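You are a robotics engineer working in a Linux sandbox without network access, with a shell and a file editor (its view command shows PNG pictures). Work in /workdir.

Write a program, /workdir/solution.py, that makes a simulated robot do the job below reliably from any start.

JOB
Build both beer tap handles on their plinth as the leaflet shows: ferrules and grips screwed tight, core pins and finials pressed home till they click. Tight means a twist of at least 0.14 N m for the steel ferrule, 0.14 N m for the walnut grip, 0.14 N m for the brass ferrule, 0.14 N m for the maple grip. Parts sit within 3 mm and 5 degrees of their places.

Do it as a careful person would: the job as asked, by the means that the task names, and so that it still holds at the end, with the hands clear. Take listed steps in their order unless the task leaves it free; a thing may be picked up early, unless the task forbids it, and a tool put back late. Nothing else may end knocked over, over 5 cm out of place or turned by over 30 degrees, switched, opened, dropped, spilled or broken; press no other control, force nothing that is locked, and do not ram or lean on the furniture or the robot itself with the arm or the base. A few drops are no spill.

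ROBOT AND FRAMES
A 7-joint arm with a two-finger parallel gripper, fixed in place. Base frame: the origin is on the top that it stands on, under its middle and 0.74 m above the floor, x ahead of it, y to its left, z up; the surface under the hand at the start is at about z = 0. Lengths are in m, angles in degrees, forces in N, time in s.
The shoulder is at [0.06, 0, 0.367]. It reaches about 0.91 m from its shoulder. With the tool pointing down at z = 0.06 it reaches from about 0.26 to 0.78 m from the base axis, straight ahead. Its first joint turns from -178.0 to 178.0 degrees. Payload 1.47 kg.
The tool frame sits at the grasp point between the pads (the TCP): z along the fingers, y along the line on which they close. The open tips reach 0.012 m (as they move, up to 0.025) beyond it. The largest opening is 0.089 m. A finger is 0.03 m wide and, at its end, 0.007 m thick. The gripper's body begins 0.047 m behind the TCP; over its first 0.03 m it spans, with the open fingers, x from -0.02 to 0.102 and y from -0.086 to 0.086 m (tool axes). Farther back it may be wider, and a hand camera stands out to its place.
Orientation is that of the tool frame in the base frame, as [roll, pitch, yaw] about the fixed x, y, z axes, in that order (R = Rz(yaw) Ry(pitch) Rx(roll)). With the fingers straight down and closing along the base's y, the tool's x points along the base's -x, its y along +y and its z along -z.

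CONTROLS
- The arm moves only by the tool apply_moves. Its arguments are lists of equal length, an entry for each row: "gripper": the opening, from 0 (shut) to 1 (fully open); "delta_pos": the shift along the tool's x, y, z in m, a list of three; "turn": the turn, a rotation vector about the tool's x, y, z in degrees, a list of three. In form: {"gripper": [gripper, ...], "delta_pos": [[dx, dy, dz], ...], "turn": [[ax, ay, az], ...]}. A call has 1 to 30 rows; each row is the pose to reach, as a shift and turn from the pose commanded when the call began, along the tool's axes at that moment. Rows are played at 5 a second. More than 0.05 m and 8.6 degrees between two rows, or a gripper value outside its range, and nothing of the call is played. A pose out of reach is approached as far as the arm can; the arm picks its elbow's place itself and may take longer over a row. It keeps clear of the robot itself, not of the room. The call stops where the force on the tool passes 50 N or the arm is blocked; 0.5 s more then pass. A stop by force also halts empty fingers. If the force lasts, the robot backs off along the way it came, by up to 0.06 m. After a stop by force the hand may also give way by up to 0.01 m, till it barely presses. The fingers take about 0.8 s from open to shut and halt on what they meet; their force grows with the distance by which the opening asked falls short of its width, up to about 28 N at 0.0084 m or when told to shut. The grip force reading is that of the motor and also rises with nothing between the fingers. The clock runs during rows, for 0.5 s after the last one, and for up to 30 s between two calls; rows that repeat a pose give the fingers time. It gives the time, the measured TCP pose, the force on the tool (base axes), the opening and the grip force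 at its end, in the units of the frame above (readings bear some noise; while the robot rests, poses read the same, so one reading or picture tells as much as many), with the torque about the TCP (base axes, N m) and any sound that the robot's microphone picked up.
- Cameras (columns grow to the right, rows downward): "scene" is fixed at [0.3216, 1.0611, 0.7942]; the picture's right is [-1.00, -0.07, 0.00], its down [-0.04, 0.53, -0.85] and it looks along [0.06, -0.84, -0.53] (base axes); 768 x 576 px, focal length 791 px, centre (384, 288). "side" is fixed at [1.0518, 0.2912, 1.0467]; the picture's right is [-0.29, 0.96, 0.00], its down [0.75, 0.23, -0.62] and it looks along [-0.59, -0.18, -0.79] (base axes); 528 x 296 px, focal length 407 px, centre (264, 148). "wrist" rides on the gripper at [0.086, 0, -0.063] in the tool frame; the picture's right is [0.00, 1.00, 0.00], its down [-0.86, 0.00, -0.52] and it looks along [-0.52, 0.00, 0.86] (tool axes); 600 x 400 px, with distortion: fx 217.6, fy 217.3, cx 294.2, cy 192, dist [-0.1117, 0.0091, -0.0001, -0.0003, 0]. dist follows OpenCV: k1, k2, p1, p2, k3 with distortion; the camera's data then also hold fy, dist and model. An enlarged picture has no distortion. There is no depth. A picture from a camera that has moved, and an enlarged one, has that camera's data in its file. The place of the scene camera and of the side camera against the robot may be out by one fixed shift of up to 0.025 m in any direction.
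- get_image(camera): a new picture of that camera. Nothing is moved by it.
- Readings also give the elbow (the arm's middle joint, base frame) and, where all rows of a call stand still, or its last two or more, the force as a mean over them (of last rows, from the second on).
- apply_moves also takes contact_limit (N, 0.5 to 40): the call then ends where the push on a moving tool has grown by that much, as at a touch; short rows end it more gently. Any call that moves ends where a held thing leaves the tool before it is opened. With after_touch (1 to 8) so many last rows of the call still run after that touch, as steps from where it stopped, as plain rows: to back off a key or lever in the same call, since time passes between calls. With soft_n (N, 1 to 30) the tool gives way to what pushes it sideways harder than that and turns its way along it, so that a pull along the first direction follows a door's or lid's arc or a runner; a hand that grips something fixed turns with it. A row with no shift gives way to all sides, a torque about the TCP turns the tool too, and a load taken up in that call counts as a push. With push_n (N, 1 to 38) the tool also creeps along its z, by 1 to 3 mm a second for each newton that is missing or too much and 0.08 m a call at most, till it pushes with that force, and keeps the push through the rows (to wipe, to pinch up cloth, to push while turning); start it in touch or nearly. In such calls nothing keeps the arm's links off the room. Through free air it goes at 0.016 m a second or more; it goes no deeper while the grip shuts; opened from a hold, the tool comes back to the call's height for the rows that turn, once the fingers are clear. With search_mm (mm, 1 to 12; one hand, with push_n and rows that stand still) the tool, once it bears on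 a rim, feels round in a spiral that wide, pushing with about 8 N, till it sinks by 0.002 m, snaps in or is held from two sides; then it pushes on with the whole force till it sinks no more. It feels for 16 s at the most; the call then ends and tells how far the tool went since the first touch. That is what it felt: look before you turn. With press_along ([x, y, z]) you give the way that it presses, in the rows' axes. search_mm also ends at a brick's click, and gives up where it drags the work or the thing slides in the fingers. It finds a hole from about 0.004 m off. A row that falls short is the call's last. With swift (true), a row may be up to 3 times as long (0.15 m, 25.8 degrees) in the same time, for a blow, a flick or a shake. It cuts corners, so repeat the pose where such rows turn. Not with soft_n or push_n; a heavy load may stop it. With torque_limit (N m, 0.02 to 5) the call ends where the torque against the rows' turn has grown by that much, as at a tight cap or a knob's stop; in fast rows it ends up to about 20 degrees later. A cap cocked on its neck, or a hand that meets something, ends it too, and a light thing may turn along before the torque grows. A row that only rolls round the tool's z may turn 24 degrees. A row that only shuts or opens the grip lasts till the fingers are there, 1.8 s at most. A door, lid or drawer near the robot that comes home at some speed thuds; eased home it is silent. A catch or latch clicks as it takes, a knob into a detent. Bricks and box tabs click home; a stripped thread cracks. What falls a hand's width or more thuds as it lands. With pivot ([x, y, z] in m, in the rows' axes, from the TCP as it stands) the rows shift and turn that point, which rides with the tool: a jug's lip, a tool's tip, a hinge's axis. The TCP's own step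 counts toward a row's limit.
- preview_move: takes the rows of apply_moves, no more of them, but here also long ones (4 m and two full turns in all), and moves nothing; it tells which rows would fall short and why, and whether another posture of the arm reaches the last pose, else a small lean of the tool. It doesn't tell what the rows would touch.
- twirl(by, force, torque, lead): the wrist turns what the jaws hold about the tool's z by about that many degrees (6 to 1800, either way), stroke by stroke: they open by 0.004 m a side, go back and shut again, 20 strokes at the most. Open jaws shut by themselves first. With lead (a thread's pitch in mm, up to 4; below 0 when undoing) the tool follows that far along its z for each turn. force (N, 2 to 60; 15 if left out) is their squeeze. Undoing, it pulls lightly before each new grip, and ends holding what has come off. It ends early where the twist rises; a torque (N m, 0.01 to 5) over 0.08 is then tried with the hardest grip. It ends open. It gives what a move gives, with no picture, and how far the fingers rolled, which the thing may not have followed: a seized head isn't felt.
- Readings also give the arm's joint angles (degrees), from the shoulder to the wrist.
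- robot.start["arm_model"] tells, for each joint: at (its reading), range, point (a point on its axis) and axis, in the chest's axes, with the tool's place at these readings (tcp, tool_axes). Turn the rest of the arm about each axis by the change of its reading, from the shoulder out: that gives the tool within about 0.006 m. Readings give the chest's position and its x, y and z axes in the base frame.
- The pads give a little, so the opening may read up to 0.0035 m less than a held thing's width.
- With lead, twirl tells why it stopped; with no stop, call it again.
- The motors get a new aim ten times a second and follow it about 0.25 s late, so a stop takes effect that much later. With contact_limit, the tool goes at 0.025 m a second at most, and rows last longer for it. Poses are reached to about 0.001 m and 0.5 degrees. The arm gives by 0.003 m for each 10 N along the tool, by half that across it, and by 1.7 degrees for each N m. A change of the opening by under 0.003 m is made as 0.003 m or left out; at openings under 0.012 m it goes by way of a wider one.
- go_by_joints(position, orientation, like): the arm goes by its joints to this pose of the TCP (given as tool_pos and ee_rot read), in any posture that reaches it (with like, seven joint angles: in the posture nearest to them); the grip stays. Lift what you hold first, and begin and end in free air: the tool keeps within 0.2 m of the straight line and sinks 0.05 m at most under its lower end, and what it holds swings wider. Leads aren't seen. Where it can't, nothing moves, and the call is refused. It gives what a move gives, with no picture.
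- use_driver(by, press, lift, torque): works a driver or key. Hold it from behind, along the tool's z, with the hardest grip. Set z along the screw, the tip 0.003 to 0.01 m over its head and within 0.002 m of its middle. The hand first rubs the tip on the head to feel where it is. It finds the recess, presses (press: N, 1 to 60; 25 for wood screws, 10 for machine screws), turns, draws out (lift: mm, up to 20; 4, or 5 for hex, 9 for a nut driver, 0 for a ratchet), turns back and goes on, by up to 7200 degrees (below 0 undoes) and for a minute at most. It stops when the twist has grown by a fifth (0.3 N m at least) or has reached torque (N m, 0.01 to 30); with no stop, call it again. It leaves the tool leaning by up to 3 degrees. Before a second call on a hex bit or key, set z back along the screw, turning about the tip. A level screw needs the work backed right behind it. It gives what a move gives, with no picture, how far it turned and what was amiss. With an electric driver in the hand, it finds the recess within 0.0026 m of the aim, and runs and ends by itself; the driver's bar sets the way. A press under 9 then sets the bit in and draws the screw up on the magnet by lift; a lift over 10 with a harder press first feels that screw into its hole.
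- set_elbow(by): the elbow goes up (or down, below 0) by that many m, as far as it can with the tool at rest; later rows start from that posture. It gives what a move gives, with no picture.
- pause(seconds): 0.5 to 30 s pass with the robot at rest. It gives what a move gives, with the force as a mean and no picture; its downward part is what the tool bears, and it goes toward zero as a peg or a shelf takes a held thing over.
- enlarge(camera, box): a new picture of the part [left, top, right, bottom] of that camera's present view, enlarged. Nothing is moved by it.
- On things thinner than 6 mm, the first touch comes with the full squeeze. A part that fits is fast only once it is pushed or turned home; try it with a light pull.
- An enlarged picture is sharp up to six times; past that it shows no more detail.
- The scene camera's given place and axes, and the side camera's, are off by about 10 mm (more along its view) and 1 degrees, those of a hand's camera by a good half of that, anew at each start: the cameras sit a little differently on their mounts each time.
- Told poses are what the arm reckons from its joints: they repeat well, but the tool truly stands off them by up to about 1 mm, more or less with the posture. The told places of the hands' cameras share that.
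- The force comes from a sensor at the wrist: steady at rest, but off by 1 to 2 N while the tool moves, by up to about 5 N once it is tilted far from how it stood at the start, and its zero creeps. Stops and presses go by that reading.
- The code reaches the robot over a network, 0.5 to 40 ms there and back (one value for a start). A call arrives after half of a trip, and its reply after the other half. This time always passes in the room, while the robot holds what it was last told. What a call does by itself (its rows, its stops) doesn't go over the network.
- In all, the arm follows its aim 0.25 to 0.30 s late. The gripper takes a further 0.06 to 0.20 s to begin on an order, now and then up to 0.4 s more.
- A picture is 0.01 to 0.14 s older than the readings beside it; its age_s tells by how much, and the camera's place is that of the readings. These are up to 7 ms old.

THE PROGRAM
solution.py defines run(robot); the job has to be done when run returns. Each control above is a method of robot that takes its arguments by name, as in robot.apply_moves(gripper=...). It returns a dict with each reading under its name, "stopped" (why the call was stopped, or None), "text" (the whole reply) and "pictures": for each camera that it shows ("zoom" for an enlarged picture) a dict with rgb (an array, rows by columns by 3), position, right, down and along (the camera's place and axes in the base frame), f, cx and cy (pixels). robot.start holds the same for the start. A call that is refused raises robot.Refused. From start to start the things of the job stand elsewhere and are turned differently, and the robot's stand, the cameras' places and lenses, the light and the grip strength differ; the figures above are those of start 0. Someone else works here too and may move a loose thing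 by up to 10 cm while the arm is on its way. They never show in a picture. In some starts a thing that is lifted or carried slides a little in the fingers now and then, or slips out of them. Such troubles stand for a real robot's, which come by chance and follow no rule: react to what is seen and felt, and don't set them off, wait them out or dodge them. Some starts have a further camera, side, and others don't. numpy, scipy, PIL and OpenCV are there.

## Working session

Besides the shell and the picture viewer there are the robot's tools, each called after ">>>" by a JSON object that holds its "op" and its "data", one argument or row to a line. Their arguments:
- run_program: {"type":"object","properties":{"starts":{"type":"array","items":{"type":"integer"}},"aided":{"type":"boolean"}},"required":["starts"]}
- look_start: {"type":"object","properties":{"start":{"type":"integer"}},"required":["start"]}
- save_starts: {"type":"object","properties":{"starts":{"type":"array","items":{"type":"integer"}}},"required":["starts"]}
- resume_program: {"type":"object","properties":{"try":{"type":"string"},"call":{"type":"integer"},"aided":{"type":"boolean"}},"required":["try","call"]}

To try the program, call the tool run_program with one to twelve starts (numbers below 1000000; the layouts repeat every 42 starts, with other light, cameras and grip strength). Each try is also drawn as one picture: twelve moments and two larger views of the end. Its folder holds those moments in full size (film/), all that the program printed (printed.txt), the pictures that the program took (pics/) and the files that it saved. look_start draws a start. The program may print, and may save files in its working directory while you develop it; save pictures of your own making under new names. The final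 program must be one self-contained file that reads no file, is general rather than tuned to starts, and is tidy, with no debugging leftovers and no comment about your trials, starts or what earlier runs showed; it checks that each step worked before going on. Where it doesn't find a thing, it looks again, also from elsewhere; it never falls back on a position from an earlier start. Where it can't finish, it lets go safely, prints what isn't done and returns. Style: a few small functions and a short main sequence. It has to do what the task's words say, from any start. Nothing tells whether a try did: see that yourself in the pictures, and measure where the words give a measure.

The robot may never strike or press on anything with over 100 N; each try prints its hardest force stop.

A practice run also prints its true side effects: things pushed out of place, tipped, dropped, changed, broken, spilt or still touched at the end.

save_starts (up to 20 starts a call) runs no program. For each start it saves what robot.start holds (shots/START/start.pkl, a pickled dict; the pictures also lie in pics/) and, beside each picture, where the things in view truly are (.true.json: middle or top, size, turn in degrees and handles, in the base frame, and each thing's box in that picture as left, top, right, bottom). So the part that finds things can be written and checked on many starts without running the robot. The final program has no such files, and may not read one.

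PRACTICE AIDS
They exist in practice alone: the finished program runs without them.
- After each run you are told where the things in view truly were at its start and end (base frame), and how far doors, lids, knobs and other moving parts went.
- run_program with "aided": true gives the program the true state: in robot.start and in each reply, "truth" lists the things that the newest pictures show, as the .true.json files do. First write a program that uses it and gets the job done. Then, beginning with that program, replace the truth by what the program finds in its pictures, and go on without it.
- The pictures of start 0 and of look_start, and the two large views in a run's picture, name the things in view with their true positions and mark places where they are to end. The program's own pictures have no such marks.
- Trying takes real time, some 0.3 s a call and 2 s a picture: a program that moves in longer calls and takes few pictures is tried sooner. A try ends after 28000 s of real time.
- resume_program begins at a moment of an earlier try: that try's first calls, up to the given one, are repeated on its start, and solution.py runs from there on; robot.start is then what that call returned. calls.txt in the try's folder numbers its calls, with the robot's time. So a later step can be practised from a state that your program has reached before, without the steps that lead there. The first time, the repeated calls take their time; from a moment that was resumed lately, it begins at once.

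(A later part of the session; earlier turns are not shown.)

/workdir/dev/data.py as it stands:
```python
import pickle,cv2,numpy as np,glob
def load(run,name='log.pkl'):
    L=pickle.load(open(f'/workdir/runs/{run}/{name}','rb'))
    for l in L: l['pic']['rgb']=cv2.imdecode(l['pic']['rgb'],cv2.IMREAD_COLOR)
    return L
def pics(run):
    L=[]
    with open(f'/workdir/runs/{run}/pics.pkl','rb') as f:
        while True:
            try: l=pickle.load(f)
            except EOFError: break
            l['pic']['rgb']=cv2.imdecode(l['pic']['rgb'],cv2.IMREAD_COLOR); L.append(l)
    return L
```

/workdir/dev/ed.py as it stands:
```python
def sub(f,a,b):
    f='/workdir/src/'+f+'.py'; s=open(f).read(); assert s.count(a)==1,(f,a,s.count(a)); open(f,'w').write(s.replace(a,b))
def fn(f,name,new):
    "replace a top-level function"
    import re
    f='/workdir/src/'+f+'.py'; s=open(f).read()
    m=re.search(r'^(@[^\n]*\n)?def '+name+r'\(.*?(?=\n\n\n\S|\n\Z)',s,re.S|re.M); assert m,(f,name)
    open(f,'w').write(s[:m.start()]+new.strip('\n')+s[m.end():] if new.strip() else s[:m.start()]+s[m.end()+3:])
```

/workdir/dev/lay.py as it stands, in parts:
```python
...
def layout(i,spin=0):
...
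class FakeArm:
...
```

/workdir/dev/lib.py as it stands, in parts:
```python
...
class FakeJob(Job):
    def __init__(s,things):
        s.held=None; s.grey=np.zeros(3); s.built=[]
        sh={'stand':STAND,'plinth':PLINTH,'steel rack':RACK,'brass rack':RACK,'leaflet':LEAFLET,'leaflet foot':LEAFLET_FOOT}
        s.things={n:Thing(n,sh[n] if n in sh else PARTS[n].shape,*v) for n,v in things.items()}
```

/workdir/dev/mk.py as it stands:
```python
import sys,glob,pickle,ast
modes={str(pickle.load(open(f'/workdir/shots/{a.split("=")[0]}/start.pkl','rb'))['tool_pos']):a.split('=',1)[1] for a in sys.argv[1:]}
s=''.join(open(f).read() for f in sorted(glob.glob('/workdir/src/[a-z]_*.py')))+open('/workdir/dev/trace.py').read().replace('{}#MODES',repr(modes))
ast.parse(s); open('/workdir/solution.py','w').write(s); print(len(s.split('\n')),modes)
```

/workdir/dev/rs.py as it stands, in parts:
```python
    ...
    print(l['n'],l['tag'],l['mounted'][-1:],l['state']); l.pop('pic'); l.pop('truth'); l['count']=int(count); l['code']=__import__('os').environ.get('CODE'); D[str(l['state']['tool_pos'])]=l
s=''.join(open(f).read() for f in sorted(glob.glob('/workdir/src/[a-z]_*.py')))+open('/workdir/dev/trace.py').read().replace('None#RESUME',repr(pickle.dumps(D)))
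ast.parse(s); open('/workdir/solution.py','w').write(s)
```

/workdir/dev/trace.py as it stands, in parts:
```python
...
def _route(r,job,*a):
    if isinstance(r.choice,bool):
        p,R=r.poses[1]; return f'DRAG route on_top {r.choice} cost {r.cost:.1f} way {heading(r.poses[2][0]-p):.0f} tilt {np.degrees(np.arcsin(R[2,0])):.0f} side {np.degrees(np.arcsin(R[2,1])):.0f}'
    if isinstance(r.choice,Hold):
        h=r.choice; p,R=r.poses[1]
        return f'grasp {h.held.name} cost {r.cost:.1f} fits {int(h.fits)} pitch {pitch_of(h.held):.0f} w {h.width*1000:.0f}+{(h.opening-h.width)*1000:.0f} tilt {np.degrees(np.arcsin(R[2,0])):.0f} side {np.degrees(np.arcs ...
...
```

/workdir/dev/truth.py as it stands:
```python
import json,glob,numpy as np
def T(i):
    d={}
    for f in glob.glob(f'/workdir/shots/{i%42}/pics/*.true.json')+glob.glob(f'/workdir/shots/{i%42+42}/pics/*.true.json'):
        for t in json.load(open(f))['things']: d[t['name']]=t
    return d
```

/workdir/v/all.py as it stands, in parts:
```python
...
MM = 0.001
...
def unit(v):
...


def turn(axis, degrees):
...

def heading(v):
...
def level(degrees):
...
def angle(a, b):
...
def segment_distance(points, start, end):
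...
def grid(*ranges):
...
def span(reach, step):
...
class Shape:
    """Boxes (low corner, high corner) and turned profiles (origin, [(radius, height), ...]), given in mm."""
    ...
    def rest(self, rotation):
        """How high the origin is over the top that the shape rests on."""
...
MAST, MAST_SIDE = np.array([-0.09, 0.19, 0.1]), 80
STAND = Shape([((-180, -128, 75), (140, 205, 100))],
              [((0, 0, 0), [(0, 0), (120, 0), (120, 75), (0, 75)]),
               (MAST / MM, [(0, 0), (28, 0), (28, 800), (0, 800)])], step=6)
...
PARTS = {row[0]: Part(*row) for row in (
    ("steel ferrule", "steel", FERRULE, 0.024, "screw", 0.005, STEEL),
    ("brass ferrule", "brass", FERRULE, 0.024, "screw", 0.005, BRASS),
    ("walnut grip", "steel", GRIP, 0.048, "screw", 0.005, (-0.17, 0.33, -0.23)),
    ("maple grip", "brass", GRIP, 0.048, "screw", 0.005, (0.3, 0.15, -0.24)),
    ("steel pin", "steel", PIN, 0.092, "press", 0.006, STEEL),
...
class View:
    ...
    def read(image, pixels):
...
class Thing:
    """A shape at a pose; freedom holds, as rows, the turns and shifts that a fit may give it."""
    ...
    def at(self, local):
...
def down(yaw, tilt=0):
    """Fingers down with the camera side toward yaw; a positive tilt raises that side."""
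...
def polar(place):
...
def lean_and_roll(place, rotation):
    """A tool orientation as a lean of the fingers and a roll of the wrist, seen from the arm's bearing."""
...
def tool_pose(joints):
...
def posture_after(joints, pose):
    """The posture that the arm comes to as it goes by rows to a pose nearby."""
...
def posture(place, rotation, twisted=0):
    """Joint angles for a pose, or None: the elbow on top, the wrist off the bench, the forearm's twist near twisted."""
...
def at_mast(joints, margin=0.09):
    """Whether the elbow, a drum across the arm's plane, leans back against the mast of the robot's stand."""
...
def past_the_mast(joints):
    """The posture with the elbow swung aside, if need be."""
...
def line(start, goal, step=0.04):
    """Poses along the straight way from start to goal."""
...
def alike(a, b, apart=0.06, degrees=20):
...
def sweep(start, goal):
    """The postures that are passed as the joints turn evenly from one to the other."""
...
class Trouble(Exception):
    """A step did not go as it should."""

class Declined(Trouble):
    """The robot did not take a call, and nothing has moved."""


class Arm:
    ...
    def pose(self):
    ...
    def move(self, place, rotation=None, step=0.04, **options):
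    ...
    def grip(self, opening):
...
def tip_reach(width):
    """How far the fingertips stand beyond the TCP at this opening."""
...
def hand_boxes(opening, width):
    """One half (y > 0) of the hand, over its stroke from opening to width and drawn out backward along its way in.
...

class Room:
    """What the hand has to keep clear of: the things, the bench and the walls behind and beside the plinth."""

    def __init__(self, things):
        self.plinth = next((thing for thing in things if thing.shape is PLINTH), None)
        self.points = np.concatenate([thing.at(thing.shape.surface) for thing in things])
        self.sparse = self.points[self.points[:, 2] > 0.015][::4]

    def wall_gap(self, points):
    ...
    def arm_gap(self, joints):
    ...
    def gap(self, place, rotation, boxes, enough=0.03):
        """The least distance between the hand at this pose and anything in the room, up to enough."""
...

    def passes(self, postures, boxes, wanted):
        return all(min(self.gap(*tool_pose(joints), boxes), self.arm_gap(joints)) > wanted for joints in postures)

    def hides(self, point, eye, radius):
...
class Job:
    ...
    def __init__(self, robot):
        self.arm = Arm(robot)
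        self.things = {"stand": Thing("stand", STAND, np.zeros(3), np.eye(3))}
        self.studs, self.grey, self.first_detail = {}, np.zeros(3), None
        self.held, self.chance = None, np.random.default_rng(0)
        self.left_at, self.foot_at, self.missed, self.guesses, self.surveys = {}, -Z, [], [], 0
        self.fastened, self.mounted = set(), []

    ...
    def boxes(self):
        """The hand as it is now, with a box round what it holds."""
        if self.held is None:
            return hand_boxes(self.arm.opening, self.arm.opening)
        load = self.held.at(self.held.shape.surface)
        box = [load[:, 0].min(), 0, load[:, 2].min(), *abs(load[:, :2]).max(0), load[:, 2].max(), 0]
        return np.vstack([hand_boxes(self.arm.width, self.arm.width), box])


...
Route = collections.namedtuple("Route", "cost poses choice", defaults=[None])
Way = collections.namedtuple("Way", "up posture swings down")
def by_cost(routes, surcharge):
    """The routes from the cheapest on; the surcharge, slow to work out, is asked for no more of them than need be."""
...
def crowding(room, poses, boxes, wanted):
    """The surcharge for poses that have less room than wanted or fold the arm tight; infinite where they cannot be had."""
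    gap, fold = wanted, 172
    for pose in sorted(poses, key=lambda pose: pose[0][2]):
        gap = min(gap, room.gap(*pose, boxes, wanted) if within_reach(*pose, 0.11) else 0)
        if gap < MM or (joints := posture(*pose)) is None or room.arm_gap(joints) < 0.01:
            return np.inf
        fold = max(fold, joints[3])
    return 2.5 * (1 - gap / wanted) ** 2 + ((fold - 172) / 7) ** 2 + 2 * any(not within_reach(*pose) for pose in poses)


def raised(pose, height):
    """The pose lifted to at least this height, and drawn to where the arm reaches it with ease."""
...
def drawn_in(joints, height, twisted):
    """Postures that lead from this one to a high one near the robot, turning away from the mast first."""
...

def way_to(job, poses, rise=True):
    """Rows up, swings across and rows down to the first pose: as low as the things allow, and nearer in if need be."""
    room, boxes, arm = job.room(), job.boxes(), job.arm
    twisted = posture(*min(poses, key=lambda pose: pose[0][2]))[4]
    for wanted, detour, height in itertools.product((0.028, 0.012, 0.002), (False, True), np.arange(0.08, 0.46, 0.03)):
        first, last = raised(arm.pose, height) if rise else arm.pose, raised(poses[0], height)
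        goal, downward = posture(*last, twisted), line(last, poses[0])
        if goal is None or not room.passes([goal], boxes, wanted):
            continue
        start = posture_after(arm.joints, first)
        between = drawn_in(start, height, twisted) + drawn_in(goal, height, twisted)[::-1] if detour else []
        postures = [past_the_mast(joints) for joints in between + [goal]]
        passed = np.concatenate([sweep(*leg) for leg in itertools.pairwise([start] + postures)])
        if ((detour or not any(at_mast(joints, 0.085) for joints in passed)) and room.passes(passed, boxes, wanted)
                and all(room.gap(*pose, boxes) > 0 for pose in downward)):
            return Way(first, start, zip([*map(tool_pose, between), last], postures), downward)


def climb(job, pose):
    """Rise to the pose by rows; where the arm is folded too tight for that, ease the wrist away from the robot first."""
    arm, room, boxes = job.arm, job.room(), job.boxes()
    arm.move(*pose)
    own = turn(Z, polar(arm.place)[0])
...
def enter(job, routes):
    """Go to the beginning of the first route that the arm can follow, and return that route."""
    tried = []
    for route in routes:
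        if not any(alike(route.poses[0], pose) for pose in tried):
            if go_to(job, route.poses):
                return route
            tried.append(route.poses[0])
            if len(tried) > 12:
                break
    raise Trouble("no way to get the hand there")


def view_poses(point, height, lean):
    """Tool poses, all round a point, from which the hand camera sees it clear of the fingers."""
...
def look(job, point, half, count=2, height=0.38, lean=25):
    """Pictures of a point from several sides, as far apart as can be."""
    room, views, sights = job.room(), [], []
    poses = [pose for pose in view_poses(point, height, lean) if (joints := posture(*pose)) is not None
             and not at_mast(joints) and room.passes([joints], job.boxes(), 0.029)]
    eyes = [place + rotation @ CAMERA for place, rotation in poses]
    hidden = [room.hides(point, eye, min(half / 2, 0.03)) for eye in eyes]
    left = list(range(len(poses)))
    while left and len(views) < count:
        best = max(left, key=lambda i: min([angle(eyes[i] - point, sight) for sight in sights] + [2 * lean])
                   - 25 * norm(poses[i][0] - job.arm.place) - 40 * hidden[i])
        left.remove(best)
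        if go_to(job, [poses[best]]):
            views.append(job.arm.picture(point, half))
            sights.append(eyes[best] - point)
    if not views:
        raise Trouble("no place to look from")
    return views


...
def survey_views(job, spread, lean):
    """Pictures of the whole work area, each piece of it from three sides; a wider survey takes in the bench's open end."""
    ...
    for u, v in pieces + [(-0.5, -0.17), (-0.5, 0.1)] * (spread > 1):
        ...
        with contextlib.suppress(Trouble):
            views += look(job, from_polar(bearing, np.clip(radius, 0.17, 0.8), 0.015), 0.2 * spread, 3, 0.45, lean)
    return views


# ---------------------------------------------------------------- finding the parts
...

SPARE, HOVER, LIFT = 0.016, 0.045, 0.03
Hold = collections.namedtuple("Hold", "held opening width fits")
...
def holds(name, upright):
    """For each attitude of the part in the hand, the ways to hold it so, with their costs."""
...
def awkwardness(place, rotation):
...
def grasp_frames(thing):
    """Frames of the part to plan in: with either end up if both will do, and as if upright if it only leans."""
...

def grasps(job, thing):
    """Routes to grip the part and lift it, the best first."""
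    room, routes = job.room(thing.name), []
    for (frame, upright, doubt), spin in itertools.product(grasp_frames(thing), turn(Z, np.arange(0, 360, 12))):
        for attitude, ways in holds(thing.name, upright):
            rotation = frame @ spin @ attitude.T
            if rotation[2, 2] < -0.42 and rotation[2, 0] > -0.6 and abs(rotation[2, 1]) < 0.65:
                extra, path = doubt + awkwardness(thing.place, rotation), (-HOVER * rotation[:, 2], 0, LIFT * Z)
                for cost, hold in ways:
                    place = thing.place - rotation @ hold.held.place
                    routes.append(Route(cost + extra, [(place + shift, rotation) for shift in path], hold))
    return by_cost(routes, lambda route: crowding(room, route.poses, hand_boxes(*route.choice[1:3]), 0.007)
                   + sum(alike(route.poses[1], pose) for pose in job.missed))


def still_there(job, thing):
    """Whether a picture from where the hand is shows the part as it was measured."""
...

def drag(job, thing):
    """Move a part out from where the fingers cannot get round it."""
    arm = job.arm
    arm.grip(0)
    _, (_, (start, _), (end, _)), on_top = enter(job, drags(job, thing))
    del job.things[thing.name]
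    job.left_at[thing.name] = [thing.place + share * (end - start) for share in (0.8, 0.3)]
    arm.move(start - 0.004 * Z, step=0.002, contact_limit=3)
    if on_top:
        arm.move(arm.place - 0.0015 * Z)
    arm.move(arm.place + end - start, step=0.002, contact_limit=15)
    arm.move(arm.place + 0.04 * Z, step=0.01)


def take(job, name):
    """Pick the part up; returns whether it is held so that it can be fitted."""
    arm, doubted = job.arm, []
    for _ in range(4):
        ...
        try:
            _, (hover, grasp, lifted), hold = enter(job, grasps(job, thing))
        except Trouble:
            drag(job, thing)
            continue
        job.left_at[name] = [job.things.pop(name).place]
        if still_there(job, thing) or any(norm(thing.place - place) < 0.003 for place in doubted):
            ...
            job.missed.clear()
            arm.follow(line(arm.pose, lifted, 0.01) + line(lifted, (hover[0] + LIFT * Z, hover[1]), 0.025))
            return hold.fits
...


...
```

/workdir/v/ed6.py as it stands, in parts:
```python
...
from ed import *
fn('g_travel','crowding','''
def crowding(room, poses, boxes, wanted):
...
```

```bash
cd /workdir && cat > v/e1.py <<'E'
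import sys; sys.path.insert(0,'dev')
from ed import *
sub('c_models','''STAND = Shape([((-180, -128, 75), (140, 205, 100))],''','''STAND = Shape([((-180, -128, 75), (140, 213, 100))],''')
sub('e_arm','''class Declined(Trouble):
    """The robot did not take a call, and nothing has moved."""
''','''class Declined(Trouble):
    """The robot did not take a call, or there is no way for the hand; nothing has been touched."""
''')
sub('f_room','''    def passes(self, postures, boxes, wanted):
        return all(min(self.gap(*tool_pose(joints), boxes), self.arm_gap(joints)) > wanted for joints in postures)
''','''    def clearance(self, joints, boxes, slack=0):
        return min(self.gap(*tool_pose(joints), boxes), self.arm_gap(joints) + slack)
''')
sub('f_room','''class Room:''','''def off_the_stand(place):
    """The shift that takes a thing at this place out from under or beside the plate of the robot's stand."""
    low, high = STAND.boxes[0]
    away = (place - np.clip(place, low + 0.05, high - 0.05)) * [1, 1, 0]
    return unit(away) * max(0.095 - norm(away), 0)


class Room:''')
sub('g_travel','''            return hand_boxes(self.arm.opening, self.arm.opening)
''','''            return hand_boxes(*sorted((self.arm.opening, self.arm.width), reverse=True))
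''')
sub('g_travel','''        self.left_at, self.foot_at, self.missed, self.guesses, self.surveys = {}, -Z, [], [], 0
''','''        self.left_at, self.foot_at, self.surveys = {}, -Z, 0
        self.missed, self.guesses, self.dragged_to = [], [], []
''')
sub('g_travel','''        if gap < MM or (joints := posture(*pose)) is None or room.arm_gap(joints) < 0.01:
            return np.inf
''','''        if gap < MM or (joints := posture(*pose)) is None or (gap := min(gap, room.arm_gap(joints) - 0.009)) < MM:
            return np.inf
''')
fn('g_travel','way_to','''
def way_to(job, poses, rise=True):
    """Rows up, swings across and rows down to the first pose: the lowest way with room to spare, or else the roomiest."""
    room, boxes, arm, tight = job.room(), job.boxes(), job.arm, []
    twisted, slack = posture(*min(poses, key=lambda pose: pose[0][2]))[4], max(0.004 - room.arm_gap(arm.joints), 0)
    for detour, height in itertools.product((False, True), np.arange(0.08, 0.46, 0.03)):
        first, last = raised(arm.pose, height) if rise else arm.pose, raised(poses[0], height)
        goal, downward = posture(*last, twisted), line(last, poses[0])
        if goal is None or not all(room.gap(*pose, boxes) > 0 for pose in downward):
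            continue
        start = posture_after(arm.joints, first)
        between = drawn_in(start, height, twisted) + drawn_in(goal, height, twisted)[::-1] if detour else []
        postures = [past_the_mast(joints) for joints in between + [goal]]
        passed = np.concatenate([sweep(*leg) for leg in itertools.pairwise([start] + postures)])
        gaps = np.array([room.clearance(joints, boxes, slack) for joints in passed])
        if gaps.min() > 0.002 and (detour or not any(at_mast(joints, 0.085) for joints in passed)):
            way = Way(first, start, zip([*map(tool_pose, between), last], postures), downward)
            if gaps.min() > 0.028:
                return way
            tight.append((np.sum(0.03 / gaps - 1) + 5 * height + 2 * detour, len(tight), way))
    return min(tight, default=[None])[-1]
''')
sub('g_travel','''        if not any(alike(route.poses[0], pose) for pose in tried):''','''        if not any(alike(route.poses[0], pose, 0.03, 11) for pose in tried):''')
sub('g_travel','''            if len(tried) > 12:
                break
    raise Trouble("no way''','''            if len(tried) > 20:
                break
    raise Declined("no way''')
sub('g_travel','''room.passes([joints], job.boxes(), 0.029)]''','''room.clearance(joints, job.boxes()) > 0.029]''')
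sub('h_find','''0.2 * spread, 3, 0.45, lean)
    return views''','''0.2 * spread, 3, 0.45, lean)
    if not views:
        raise Trouble("no place to look from")
    return views''')
fn('k_grasp','grasps','''
def grasps(job, thing):
    """Routes to come in, hover, grip the part and lift it, the best first."""
    room, out, routes = job.room(thing.name), off_the_stand(thing.place), []
    for (frame, upright, doubt), spin in itertools.product(grasp_frames(thing), turn(Z, np.arange(0, 360, 12))):
        for attitude, ways in holds(thing.name, upright):
            rotation = frame @ spin @ attitude.T
            if rotation[2, 2] < -0.42 and rotation[2, 0] > -0.6 and abs(rotation[2, 1]) < 0.65:
                extra, back = doubt + awkwardness(thing.place, rotation), -HOVER * rotation[:, 2]
                path = back + out, back, 0, LIFT * Z + out
                for cost, hold in ways:
                    place = thing.place - rotation @ hold.held.place
                    routes.append(Route(cost + extra, [(place + shift, rotation) for shift in path], hold))
    return by_cost(routes, lambda route: crowding(room, route.poses, hand_boxes(*route.choice[1:3]), 0.007)
                   + sum(alike(route.poses[2], pose) for pose in job.missed))
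''')
fn('k_grasp','drags','''
def drag_cost(job, room, thing, way):
    """Best is a way that is clear, leads into easy reach and has not been tried."""
    ends = thing.at(np.outer([-1, 1], Z) * max(thing.shape.length / 2 - thing.shape.radius, 0))
    around = room.points[room.points[:, 2] > thing.at(thing.shape.point)[:, 2].min() + 0.004]
    clear = [min(segment_distance(around, *ends + far * way).min(), room.wall_gap(ends + far * way), 0.06)
             for far in (0.007, 0.015, 0.03, DRAG)]
    goal = thing.place + DRAG * way
    return (-200 * min(clear) - 50 * np.mean(clear) + 10 * abs(polar(goal)[1] - 0.45) + 150 * norm(off_the_stand(goal))
            + 2 * sum(norm(goal - place) < 0.025 for place in job.dragged_to))


def drags(job, thing):
    """Routes for shut fingertips to move the part toward open ground, from behind it or else pressing on its top."""
    room, body, routes = job.room(thing.name), thing.at(thing.shape.point), []
    top, fingers = np.r_[thing.place[:2], body[:, 2].max()], grid([-0.015, 0.015], [-0.007, 0.007], [0.005, tip_reach(0)])
    ways = [(way, drag_cost(job, room, thing, way)) for way in level(np.arange(0, 360, 20))]
    for roll, tilt, side in grid(span(150, 30), (-35, -20, 0, 20, 40), span(40, 20)):
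        rotation = down(polar(top)[0] + roll, tilt) @ turn(X, side)
        corners, extra = fingers @ rotation.T, 3 * awkwardness(top, rotation)
        lowest = corners[corners[:, 2] < corners[:, 2].min() + MM].mean(0)
        for way, cost in ways:
            back = np.max((thing.place - body) @ way) + np.max((corners - lowest) @ way) + 0.007
            for tip, far, on_top in ((thing.place - back * way + 0.002 * Z, DRAG + 0.007, False), (top, DRAG, True)):
                over = (top[2] - tip[2] + 0.008) * Z
                path = over + 0.025 * Z + off_the_stand(top), over, 0, far * way
                routes.append(Route(cost + extra + (1.5 if on_top else abs(rotation[:, 0] @ way)),
                                    [(tip - lowest + shift, rotation) for shift in path], on_top))
    return by_cost(routes, lambda route: crowding(room, route.poses, hand_boxes(0, 0), 0.007))
''')
fn('k_grasp','drag','''
def drag(job, thing):
    """Move a part out from where the fingers cannot get round it."""
    arm = job.arm
    arm.grip(0)
    _, (_, over, (start, _), (end, _)), on_top = enter(job, drags(job, thing))
    del job.things[thing.name]
    job.left_at[thing.name] = [thing.place + share * (end - start) for share in (0.8, 0.3)]
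    job.dragged_to.append(thing.place + DRAG * unit(end - start))
    arm.move(*over, step=0.004, contact_limit=4)
    arm.move(start - 0.004 * Z, step=0.002, contact_limit=3)
    if on_top:
        arm.move(arm.place - 0.0015 * Z)
    arm.move(arm.place + end - start, step=0.002, contact_limit=15)
    arm.move(arm.place + 0.04 * Z, step=0.01)
''')
sub('k_grasp','SPARE, HOVER, LIFT = 0.016, 0.045, 0.03','SPARE, HOVER, LIFT, DRAG = 0.016, 0.045, 0.03, 0.045')
sub('k_grasp','''            _, (hover, grasp, lifted), hold = enter(job, grasps(job, thing))
        except Trouble:
            drag(job, thing)
            continue
''','''            _, (outside, hover, grasp, lifted), hold = enter(job, grasps(job, thing))
        except Declined:
            drag(job, thing)
            continue
        if not alike(outside, hover, MM):
            arm.move(*hover, step=0.004, contact_limit=4)
''')
sub('k_grasp','''line(lifted, (hover[0] + LIFT * Z, hover[1]), 0.025))''','''line(lifted, (outside[0] + LIFT * Z, outside[1]), 0.025))''')
E
python3 v/e1.py; grep -n "passes" src/*.py
python3 - <<'E'
s=open('/workdir/dev/trace.py').read()
s=s.replace("p,R=r.poses[1]; return f'DRAG route on_top {r.choice} cost {r.cost:.1f} way {heading(r.poses[2][0]-p):.0f}","p,R=r.poses[2]; return f'DRAG route on_top {r.choice} cost {r.cost:.1f} way {heading(r.poses[3][0]-p):.0f}").replace("h=r.choice; p,R=r.poses[1]","h=r.choice; p,R=r.poses[2]")
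open('/workdir/dev/trace.py','w').write(s)
s=open('/workdir/dev/lib.py').read()
s=s.replace("s.built=[]","s.built=[]; s.missed=[]; s.dragged_to=[]")
open('/workdir/dev/lib.py','w').write(s)
E
cat > v/d5.py <<'E'
import sys; sys.path.insert(0,'dev')
from lay import *
from multiprocessing import Pool
def one(a):
    name,p,yaw,tilt=a
    job=layout(21); job.things={k:v for k,v in job.things.items() if k not in PARTS}
    sh=PARTS[name].shape; R=turn(Z,yaw)@turn(Y,tilt)
    th=job.things[name]=Thing(name,sh,np.r_[p,sh.rest(R)],R); o=f'{name} {p} yaw {yaw}'
    for f in (grasps,drags):
        t=time.time(); r=next(f(job,th),None)
        if r:
            P,Rm=r.poses[2]; o+=f' | {f.__name__} {r.cost:.1f} lean {angle(Rm[:,2],-Z):.0f} roll {lean_and_roll(P,Rm)[1]:.0f}'+(f' top {r.choice} way {heading(r.poses[3][0]-P):.0f}' if f is drags else '')
        else: o+=f' | {f.__name__} NONE'
        o+=f' {time.time()-t:.0f}s'
    return o
A=[('steel ferrule',p,y,90) for p in ((.13,.202),(.138,-.107),(.135,0),(.16,-.043),(.05,-.135),(.12,.12),(.05,.2),(.11,.18)) for y in (75,0)]+[('red collar',p,0,0) for p in ((.13,.2),(.14,0),(.12,-.1),(.12,.12))]+[('steel finial',p,0,0) for p in ((.13,.2),(.137,0),(.12,-.1))]
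with Pool(2) as P:
    for o in P.imap(one,A): print(o,flush=True)
E
export OMP_NUM_THREADS=1 OPENBLAS_NUM_THREADS=1; time python3 v/d5.py
```

```text
steel ferrule (0.13, 0.202) yaw 75 | grasps 5.6 lean 30 roll 4 3s | drags -3.3 lean 54 roll 128 top False way -40 5s
steel ferrule (0.13, 0.202) yaw 0 | grasps 5.0 lean 30 roll -67 2s | drags -3.3 lean 54 roll 126 top False way -40 4s
steel ferrule (0.138, -0.107) yaw 75 | grasps 7.3 lean 30 roll 36 2s | drags 4.0 lean 54 roll -121 top False way 60 4s
steel ferrule (0.138, -0.107) yaw 0 | grasps 3.4 lean 30 roll 52 1s | drags -0.2 lean 54 roll 150 top False way -120 2s
steel ferrule (0.135, 0) yaw 75 | grasps NONE 7s | drags NONE 4s
steel ferrule (0.135, 0) yaw 0 | grasps 4.8 lean 30 roll 0 2s | drags NONE 4s
steel ferrule (0.16, -0.043) yaw 75 | grasps 6.7 lean 30 roll 8 2s | drags -1.7 lean 35 roll 46 top False way 80 0s
steel ferrule (0.16, -0.043) yaw 0 | grasps 3.3 lean 22 roll 22 1s | drags -0.9 lean 35 roll 45 top False way 80 0s
steel ferrule (0.05, -0.135) yaw 75 | grasps 7.3 lean 30 roll -10 2s | drags 1.9 lean 51 roll -49 top True way -60 2s
steel ferrule (0.05, -0.135) yaw 0 | grasps 6.6 lean 18 roll 4 2s | drags 1.4 lean 51 roll -49 top True way -80 2s
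steel ferrule (0.12, 0.12) yaw 75 | grasps NONE 5s | drags NONE 5s
steel ferrule (0.12, 0.12) yaw 0 | grasps 11.7 lean 61 roll 114 5s | drags NONE 5s
steel ferrule (0.05, 0.2) yaw 75 | grasps 5.7 lean 61 roll 155 2s | drags NONE 6s
steel ferrule (0.05, 0.2) yaw 0 | grasps NONE 7s | drags NONE 6s
steel ferrule (0.11, 0.18) yaw 75 | grasps NONE 5s | drags NONE 5s
steel ferrule (0.11, 0.18) yaw 0 | grasps NONE 6s | drags NONE 5s
red collar (0.13, 0.2) yaw 0 | grasps 4.9 lean 52 roll 112 19s | drags NONE 6s
red collar (0.14, 0) yaw 0 | grasps 3.8 lean 30 roll 0 7s | drags 12.4 lean 54 roll 159 top False way 100 3s
red collar (0.12, -0.1) yaw 0 | grasps NONE 17s | drags NONE 5s
red collar (0.12, 0.12) yaw 0 | grasps NONE 18s | drags NONE 4s
steel finial (0.13, 0.2) yaw 0 | grasps 3.2 lean 30 roll -67 8s | drags NONE 6s
steel finial (0.137, 0) yaw 0 | grasps 2.6 lean 30 roll 0 2s | drags NONE 5s
steel finial (0.12, -0.1) yaw 0 | grasps 10.8 lean 52 roll -129 8s | drags NONE 5s
real	2m0.460s
user	3m44.818s
sys	0m1.245s
```

```bash
cd /workdir && python3 - <<'E'
import sys; sys.path.insert(0,'dev')
from ed import *
sub('k_grasp','grid(span(150, 30), (-35, -20, 0, 20, 40), span(40, 20))','grid(span(162, 27), (-35, -20, 0, 20, 40, 60), span(40, 20))')
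E
sed -i 's/for f in (grasps,drags):/for f in (drags,):/' v/d5.py; export OMP_NUM_THREADS=1 OPENBLAS_NUM_THREADS=1; time python3 v/d5.py
```

```text
steel ferrule (0.13, 0.202) yaw 75 | drags -9.0 lean 62 roll 108 top False way 100 2s
steel ferrule (0.13, 0.202) yaw 0 | drags -8.5 lean 62 roll 106 top False way 100 2s
steel ferrule (0.138, -0.107) yaw 75 | drags -7.0 lean 62 roll -142 top False way -100 1s
steel ferrule (0.138, -0.107) yaw 0 | drags -6.4 lean 62 roll -140 top False way -100 1s
steel ferrule (0.135, 0) yaw 75 | drags 4.7 lean 67 roll -160 top True way 0 2s
steel ferrule (0.135, 0) yaw 0 | drags 5.8 lean 67 roll -160 top True way 0 2s
steel ferrule (0.16, -0.043) yaw 75 | drags -1.9 lean 35 roll 43 top False way 80 1s
steel ferrule (0.16, -0.043) yaw 0 | drags -0.9 lean 35 roll 42 top False way 80 1s
steel ferrule (0.05, -0.135) yaw 75 | drags 0.2 lean 62 roll -150 top True way -60 2s
steel ferrule (0.05, -0.135) yaw 0 | drags -0.4 lean 62 roll -150 top True way -80 2s
steel ferrule (0.12, 0.12) yaw 75 | drags -3.0 lean 67 roll 127 top False way 140 1s
steel ferrule (0.12, 0.12) yaw 0 | drags 9.2 lean 67 roll 156 top False way 120 6s
steel ferrule (0.05, 0.2) yaw 75 | drags -5.1 lean 62 roll 170 top False way -60 3s
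steel ferrule (0.05, 0.2) yaw 0 | drags -7.0 lean 62 roll 170 top False way -60 2s
steel ferrule (0.11, 0.18) yaw 75 | drags NONE 8s
steel ferrule (0.11, 0.18) yaw 0 | drags NONE 7s
red collar (0.13, 0.2) yaw 0 | drags -9.3 lean 62 roll 102 top False way 100 2s
red collar (0.14, 0) yaw 0 | drags 1.0 lean 62 roll -175 top True way 0 1s
red collar (0.12, -0.1) yaw 0 | drags -1.5 lean 62 roll -126 top True way -60 1s
red collar (0.12, 0.12) yaw 0 | drags -2.7 lean 67 roll 110 top True way 20 2s
steel finial (0.13, 0.2) yaw 0 | drags -7.3 lean 62 roll 130 top False way 120 3s
steel finial (0.137, 0) yaw 0 | drags 4.8 lean 67 roll -160 top True way 0 2s
steel finial (0.12, -0.1) yaw 0 | drags NONE 7s
real	0m33.569s
user	0m58.906s
sys	0m0.339s
```

```bash
cd /workdir && python3 - <<'E'
import sys; sys.path.insert(0,'dev')
from ed import *
fn('f_room','off_the_stand','''
def off_the_stand(place):
    """The shift that takes a thing at this place out from under or beside the plate of the robot's stand."""
    low, high = STAND.boxes[0][:, :2]
    beyond = np.maximum(place[:2] - high, low - place[:2])
    away = np.sign(place[:2] - (low + high) / 2) * np.maximum(beyond - beyond.max() + 0.04, 0)
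    return np.r_[unit(away) * max(0.045 - beyond.max(), 0), 0]
''')
sub('k_grasp','''    ways = [(way, drag_cost(job, room, thing, way)) for way in level(np.arange(0, 360, 20))]
''','''    ways = [(way, drag_cost(job, room, thing, way)) for way in level(np.arange(0, 360, 20))
            if norm(off_the_stand(top + DRAG * way)) <= 0.8 * norm(off_the_stand(top))]
''')
E
export OMP_NUM_THREADS=1 OPENBLAS_NUM_THREADS=1; time python3 v/d5.py; cat > v/d6.py <<'E'
import sys; sys.path.insert(0,'dev')
from lay import *
L=pics('039_start86'); l=[l for l in L if l['n']<=279][-1]
job=FakeJob(l['things']); job.things.pop('walnut grip',None)
job.arm=FakeArm([109,30,-2,134,-83,65,163],.0491)
P=np.array([.157,.43,.02])
for pose in list(view_poses(P,.38,25))[::4]:
    t=time.time(); w=posture(*pose) is not None and way_to(job,[pose]); print(w and (w.up[0],[np.round(s[1]) for s in w.swings]),time.time()-t)
L=pics('039_start88'); l=[l for l in L if l['n']<=535][-1]
job=FakeJob(l['things']); job.arm=FakeArm([2,-7,0,133,0,59,0],.0649); job.arm.opening=.05
r=next(grasps(job,job.things['maple grip'])); t=time.time(); w=way_to(job,r.poses); print(w.up[0],[(s[0][0],np.round(s[1])) for s in w.swings],time.time()-t)
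E
python3 v/d6.py
```

```text
steel ferrule (0.13, 0.202) yaw 75 | drags -8.1 lean 62 roll 108 top False way 100 2s
steel ferrule (0.13, 0.202) yaw 0 | drags -7.6 lean 62 roll 106 top False way 100 2s
steel ferrule (0.138, -0.107) yaw 75 | drags -5.4 lean 62 roll -142 top False way -100 1s
steel ferrule (0.138, -0.107) yaw 0 | drags -4.8 lean 62 roll -140 top False way -100 1s
steel ferrule (0.135, 0) yaw 75 | drags 4.7 lean 67 roll -160 top True way 0 2s
steel ferrule (0.135, 0) yaw 0 | drags 5.8 lean 67 roll -160 top True way 0 2s
steel ferrule (0.16, -0.043) yaw 75 | drags -1.9 lean 35 roll 43 top False way 80 0s
steel ferrule (0.16, -0.043) yaw 0 | drags -0.9 lean 35 roll 42 top False way 80 0s
steel ferrule (0.05, -0.135) yaw 75 | drags 0.2 lean 62 roll -150 top True way -60 1s
steel ferrule (0.05, -0.135) yaw 0 | drags -0.4 lean 62 roll -150 top True way -80 1s
steel ferrule (0.12, 0.12) yaw 75 | drags NONE 3s
steel ferrule (0.12, 0.12) yaw 0 | drags NONE 3s
steel ferrule (0.05, 0.2) yaw 75 | drags NONE 4s
steel ferrule (0.05, 0.2) yaw 0 | drags NONE 4s
steel ferrule (0.11, 0.18) yaw 75 | drags NONE 5s
steel ferrule (0.11, 0.18) yaw 0 | drags NONE 5s
red collar (0.13, 0.2) yaw 0 | drags -8.4 lean 62 roll 102 top False way 100 1s
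red collar (0.14, 0) yaw 0 | drags 1.0 lean 62 roll -175 top True way 0 1s
red collar (0.12, -0.1) yaw 0 | drags 0.8 lean 62 roll -126 top True way -80 2s
red collar (0.12, 0.12) yaw 0 | drags -2.7 lean 67 roll 110 top True way 20 1s
steel finial (0.13, 0.2) yaw 0 | drags -7.0 lean 62 roll 130 top False way 120 2s
steel finial (0.137, 0) yaw 0 | drags 4.8 lean 67 roll -160 top True way 0 2s
steel finial (0.12, -0.1) yaw 0 | drags NONE 4s
(array([0.1311, 0.4266, 0.1172]), [array([ 58.,  -9.,   0., 129.,  -0.,  59.,   0.])]) 1.8245844841003418
(array([0.1311, 0.4266, 0.1172]), [array([ 78.,  13.,   0., 100.,  -0.,  72.,   0.])]) 1.870187520980835
(array([0.1311, 0.4266, 0.1172]), [array([ 80., -26.,   0., 146.,  -0.,  60.,   0.]), array([ 80., -26.,   0., 146.,  -0.,  60.,   0.]), array([ 80., -13.,   0., 134.,  -0.,  56.,   0.]), array([ 97., -13.,   0., 134.,  -0.,  56.,   0.])]) 1.329265832901001
(array([0.1311, 0.4266, 0.1172]), [array([ 56., -23.,   0., 146.,  -0.,  49.,   0.])]) 1.029792070388794
[0.453  0.0137 0.2731] [(array([ 0.0728, -0.3542,  0.17  ]), array([-84.,   9.,   0., 133.,  -6.,  59.,  22.]))] 1.32354736328125
real	0m27.224s
user	0m48.986s
sys	0m0.244s
```

```bash
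cd /workdir && python3 dev/mk.py "5=drags()"
```

```text
1881 {'[0.3145, -0.2425, 0.3143]': 'drags()'}
```

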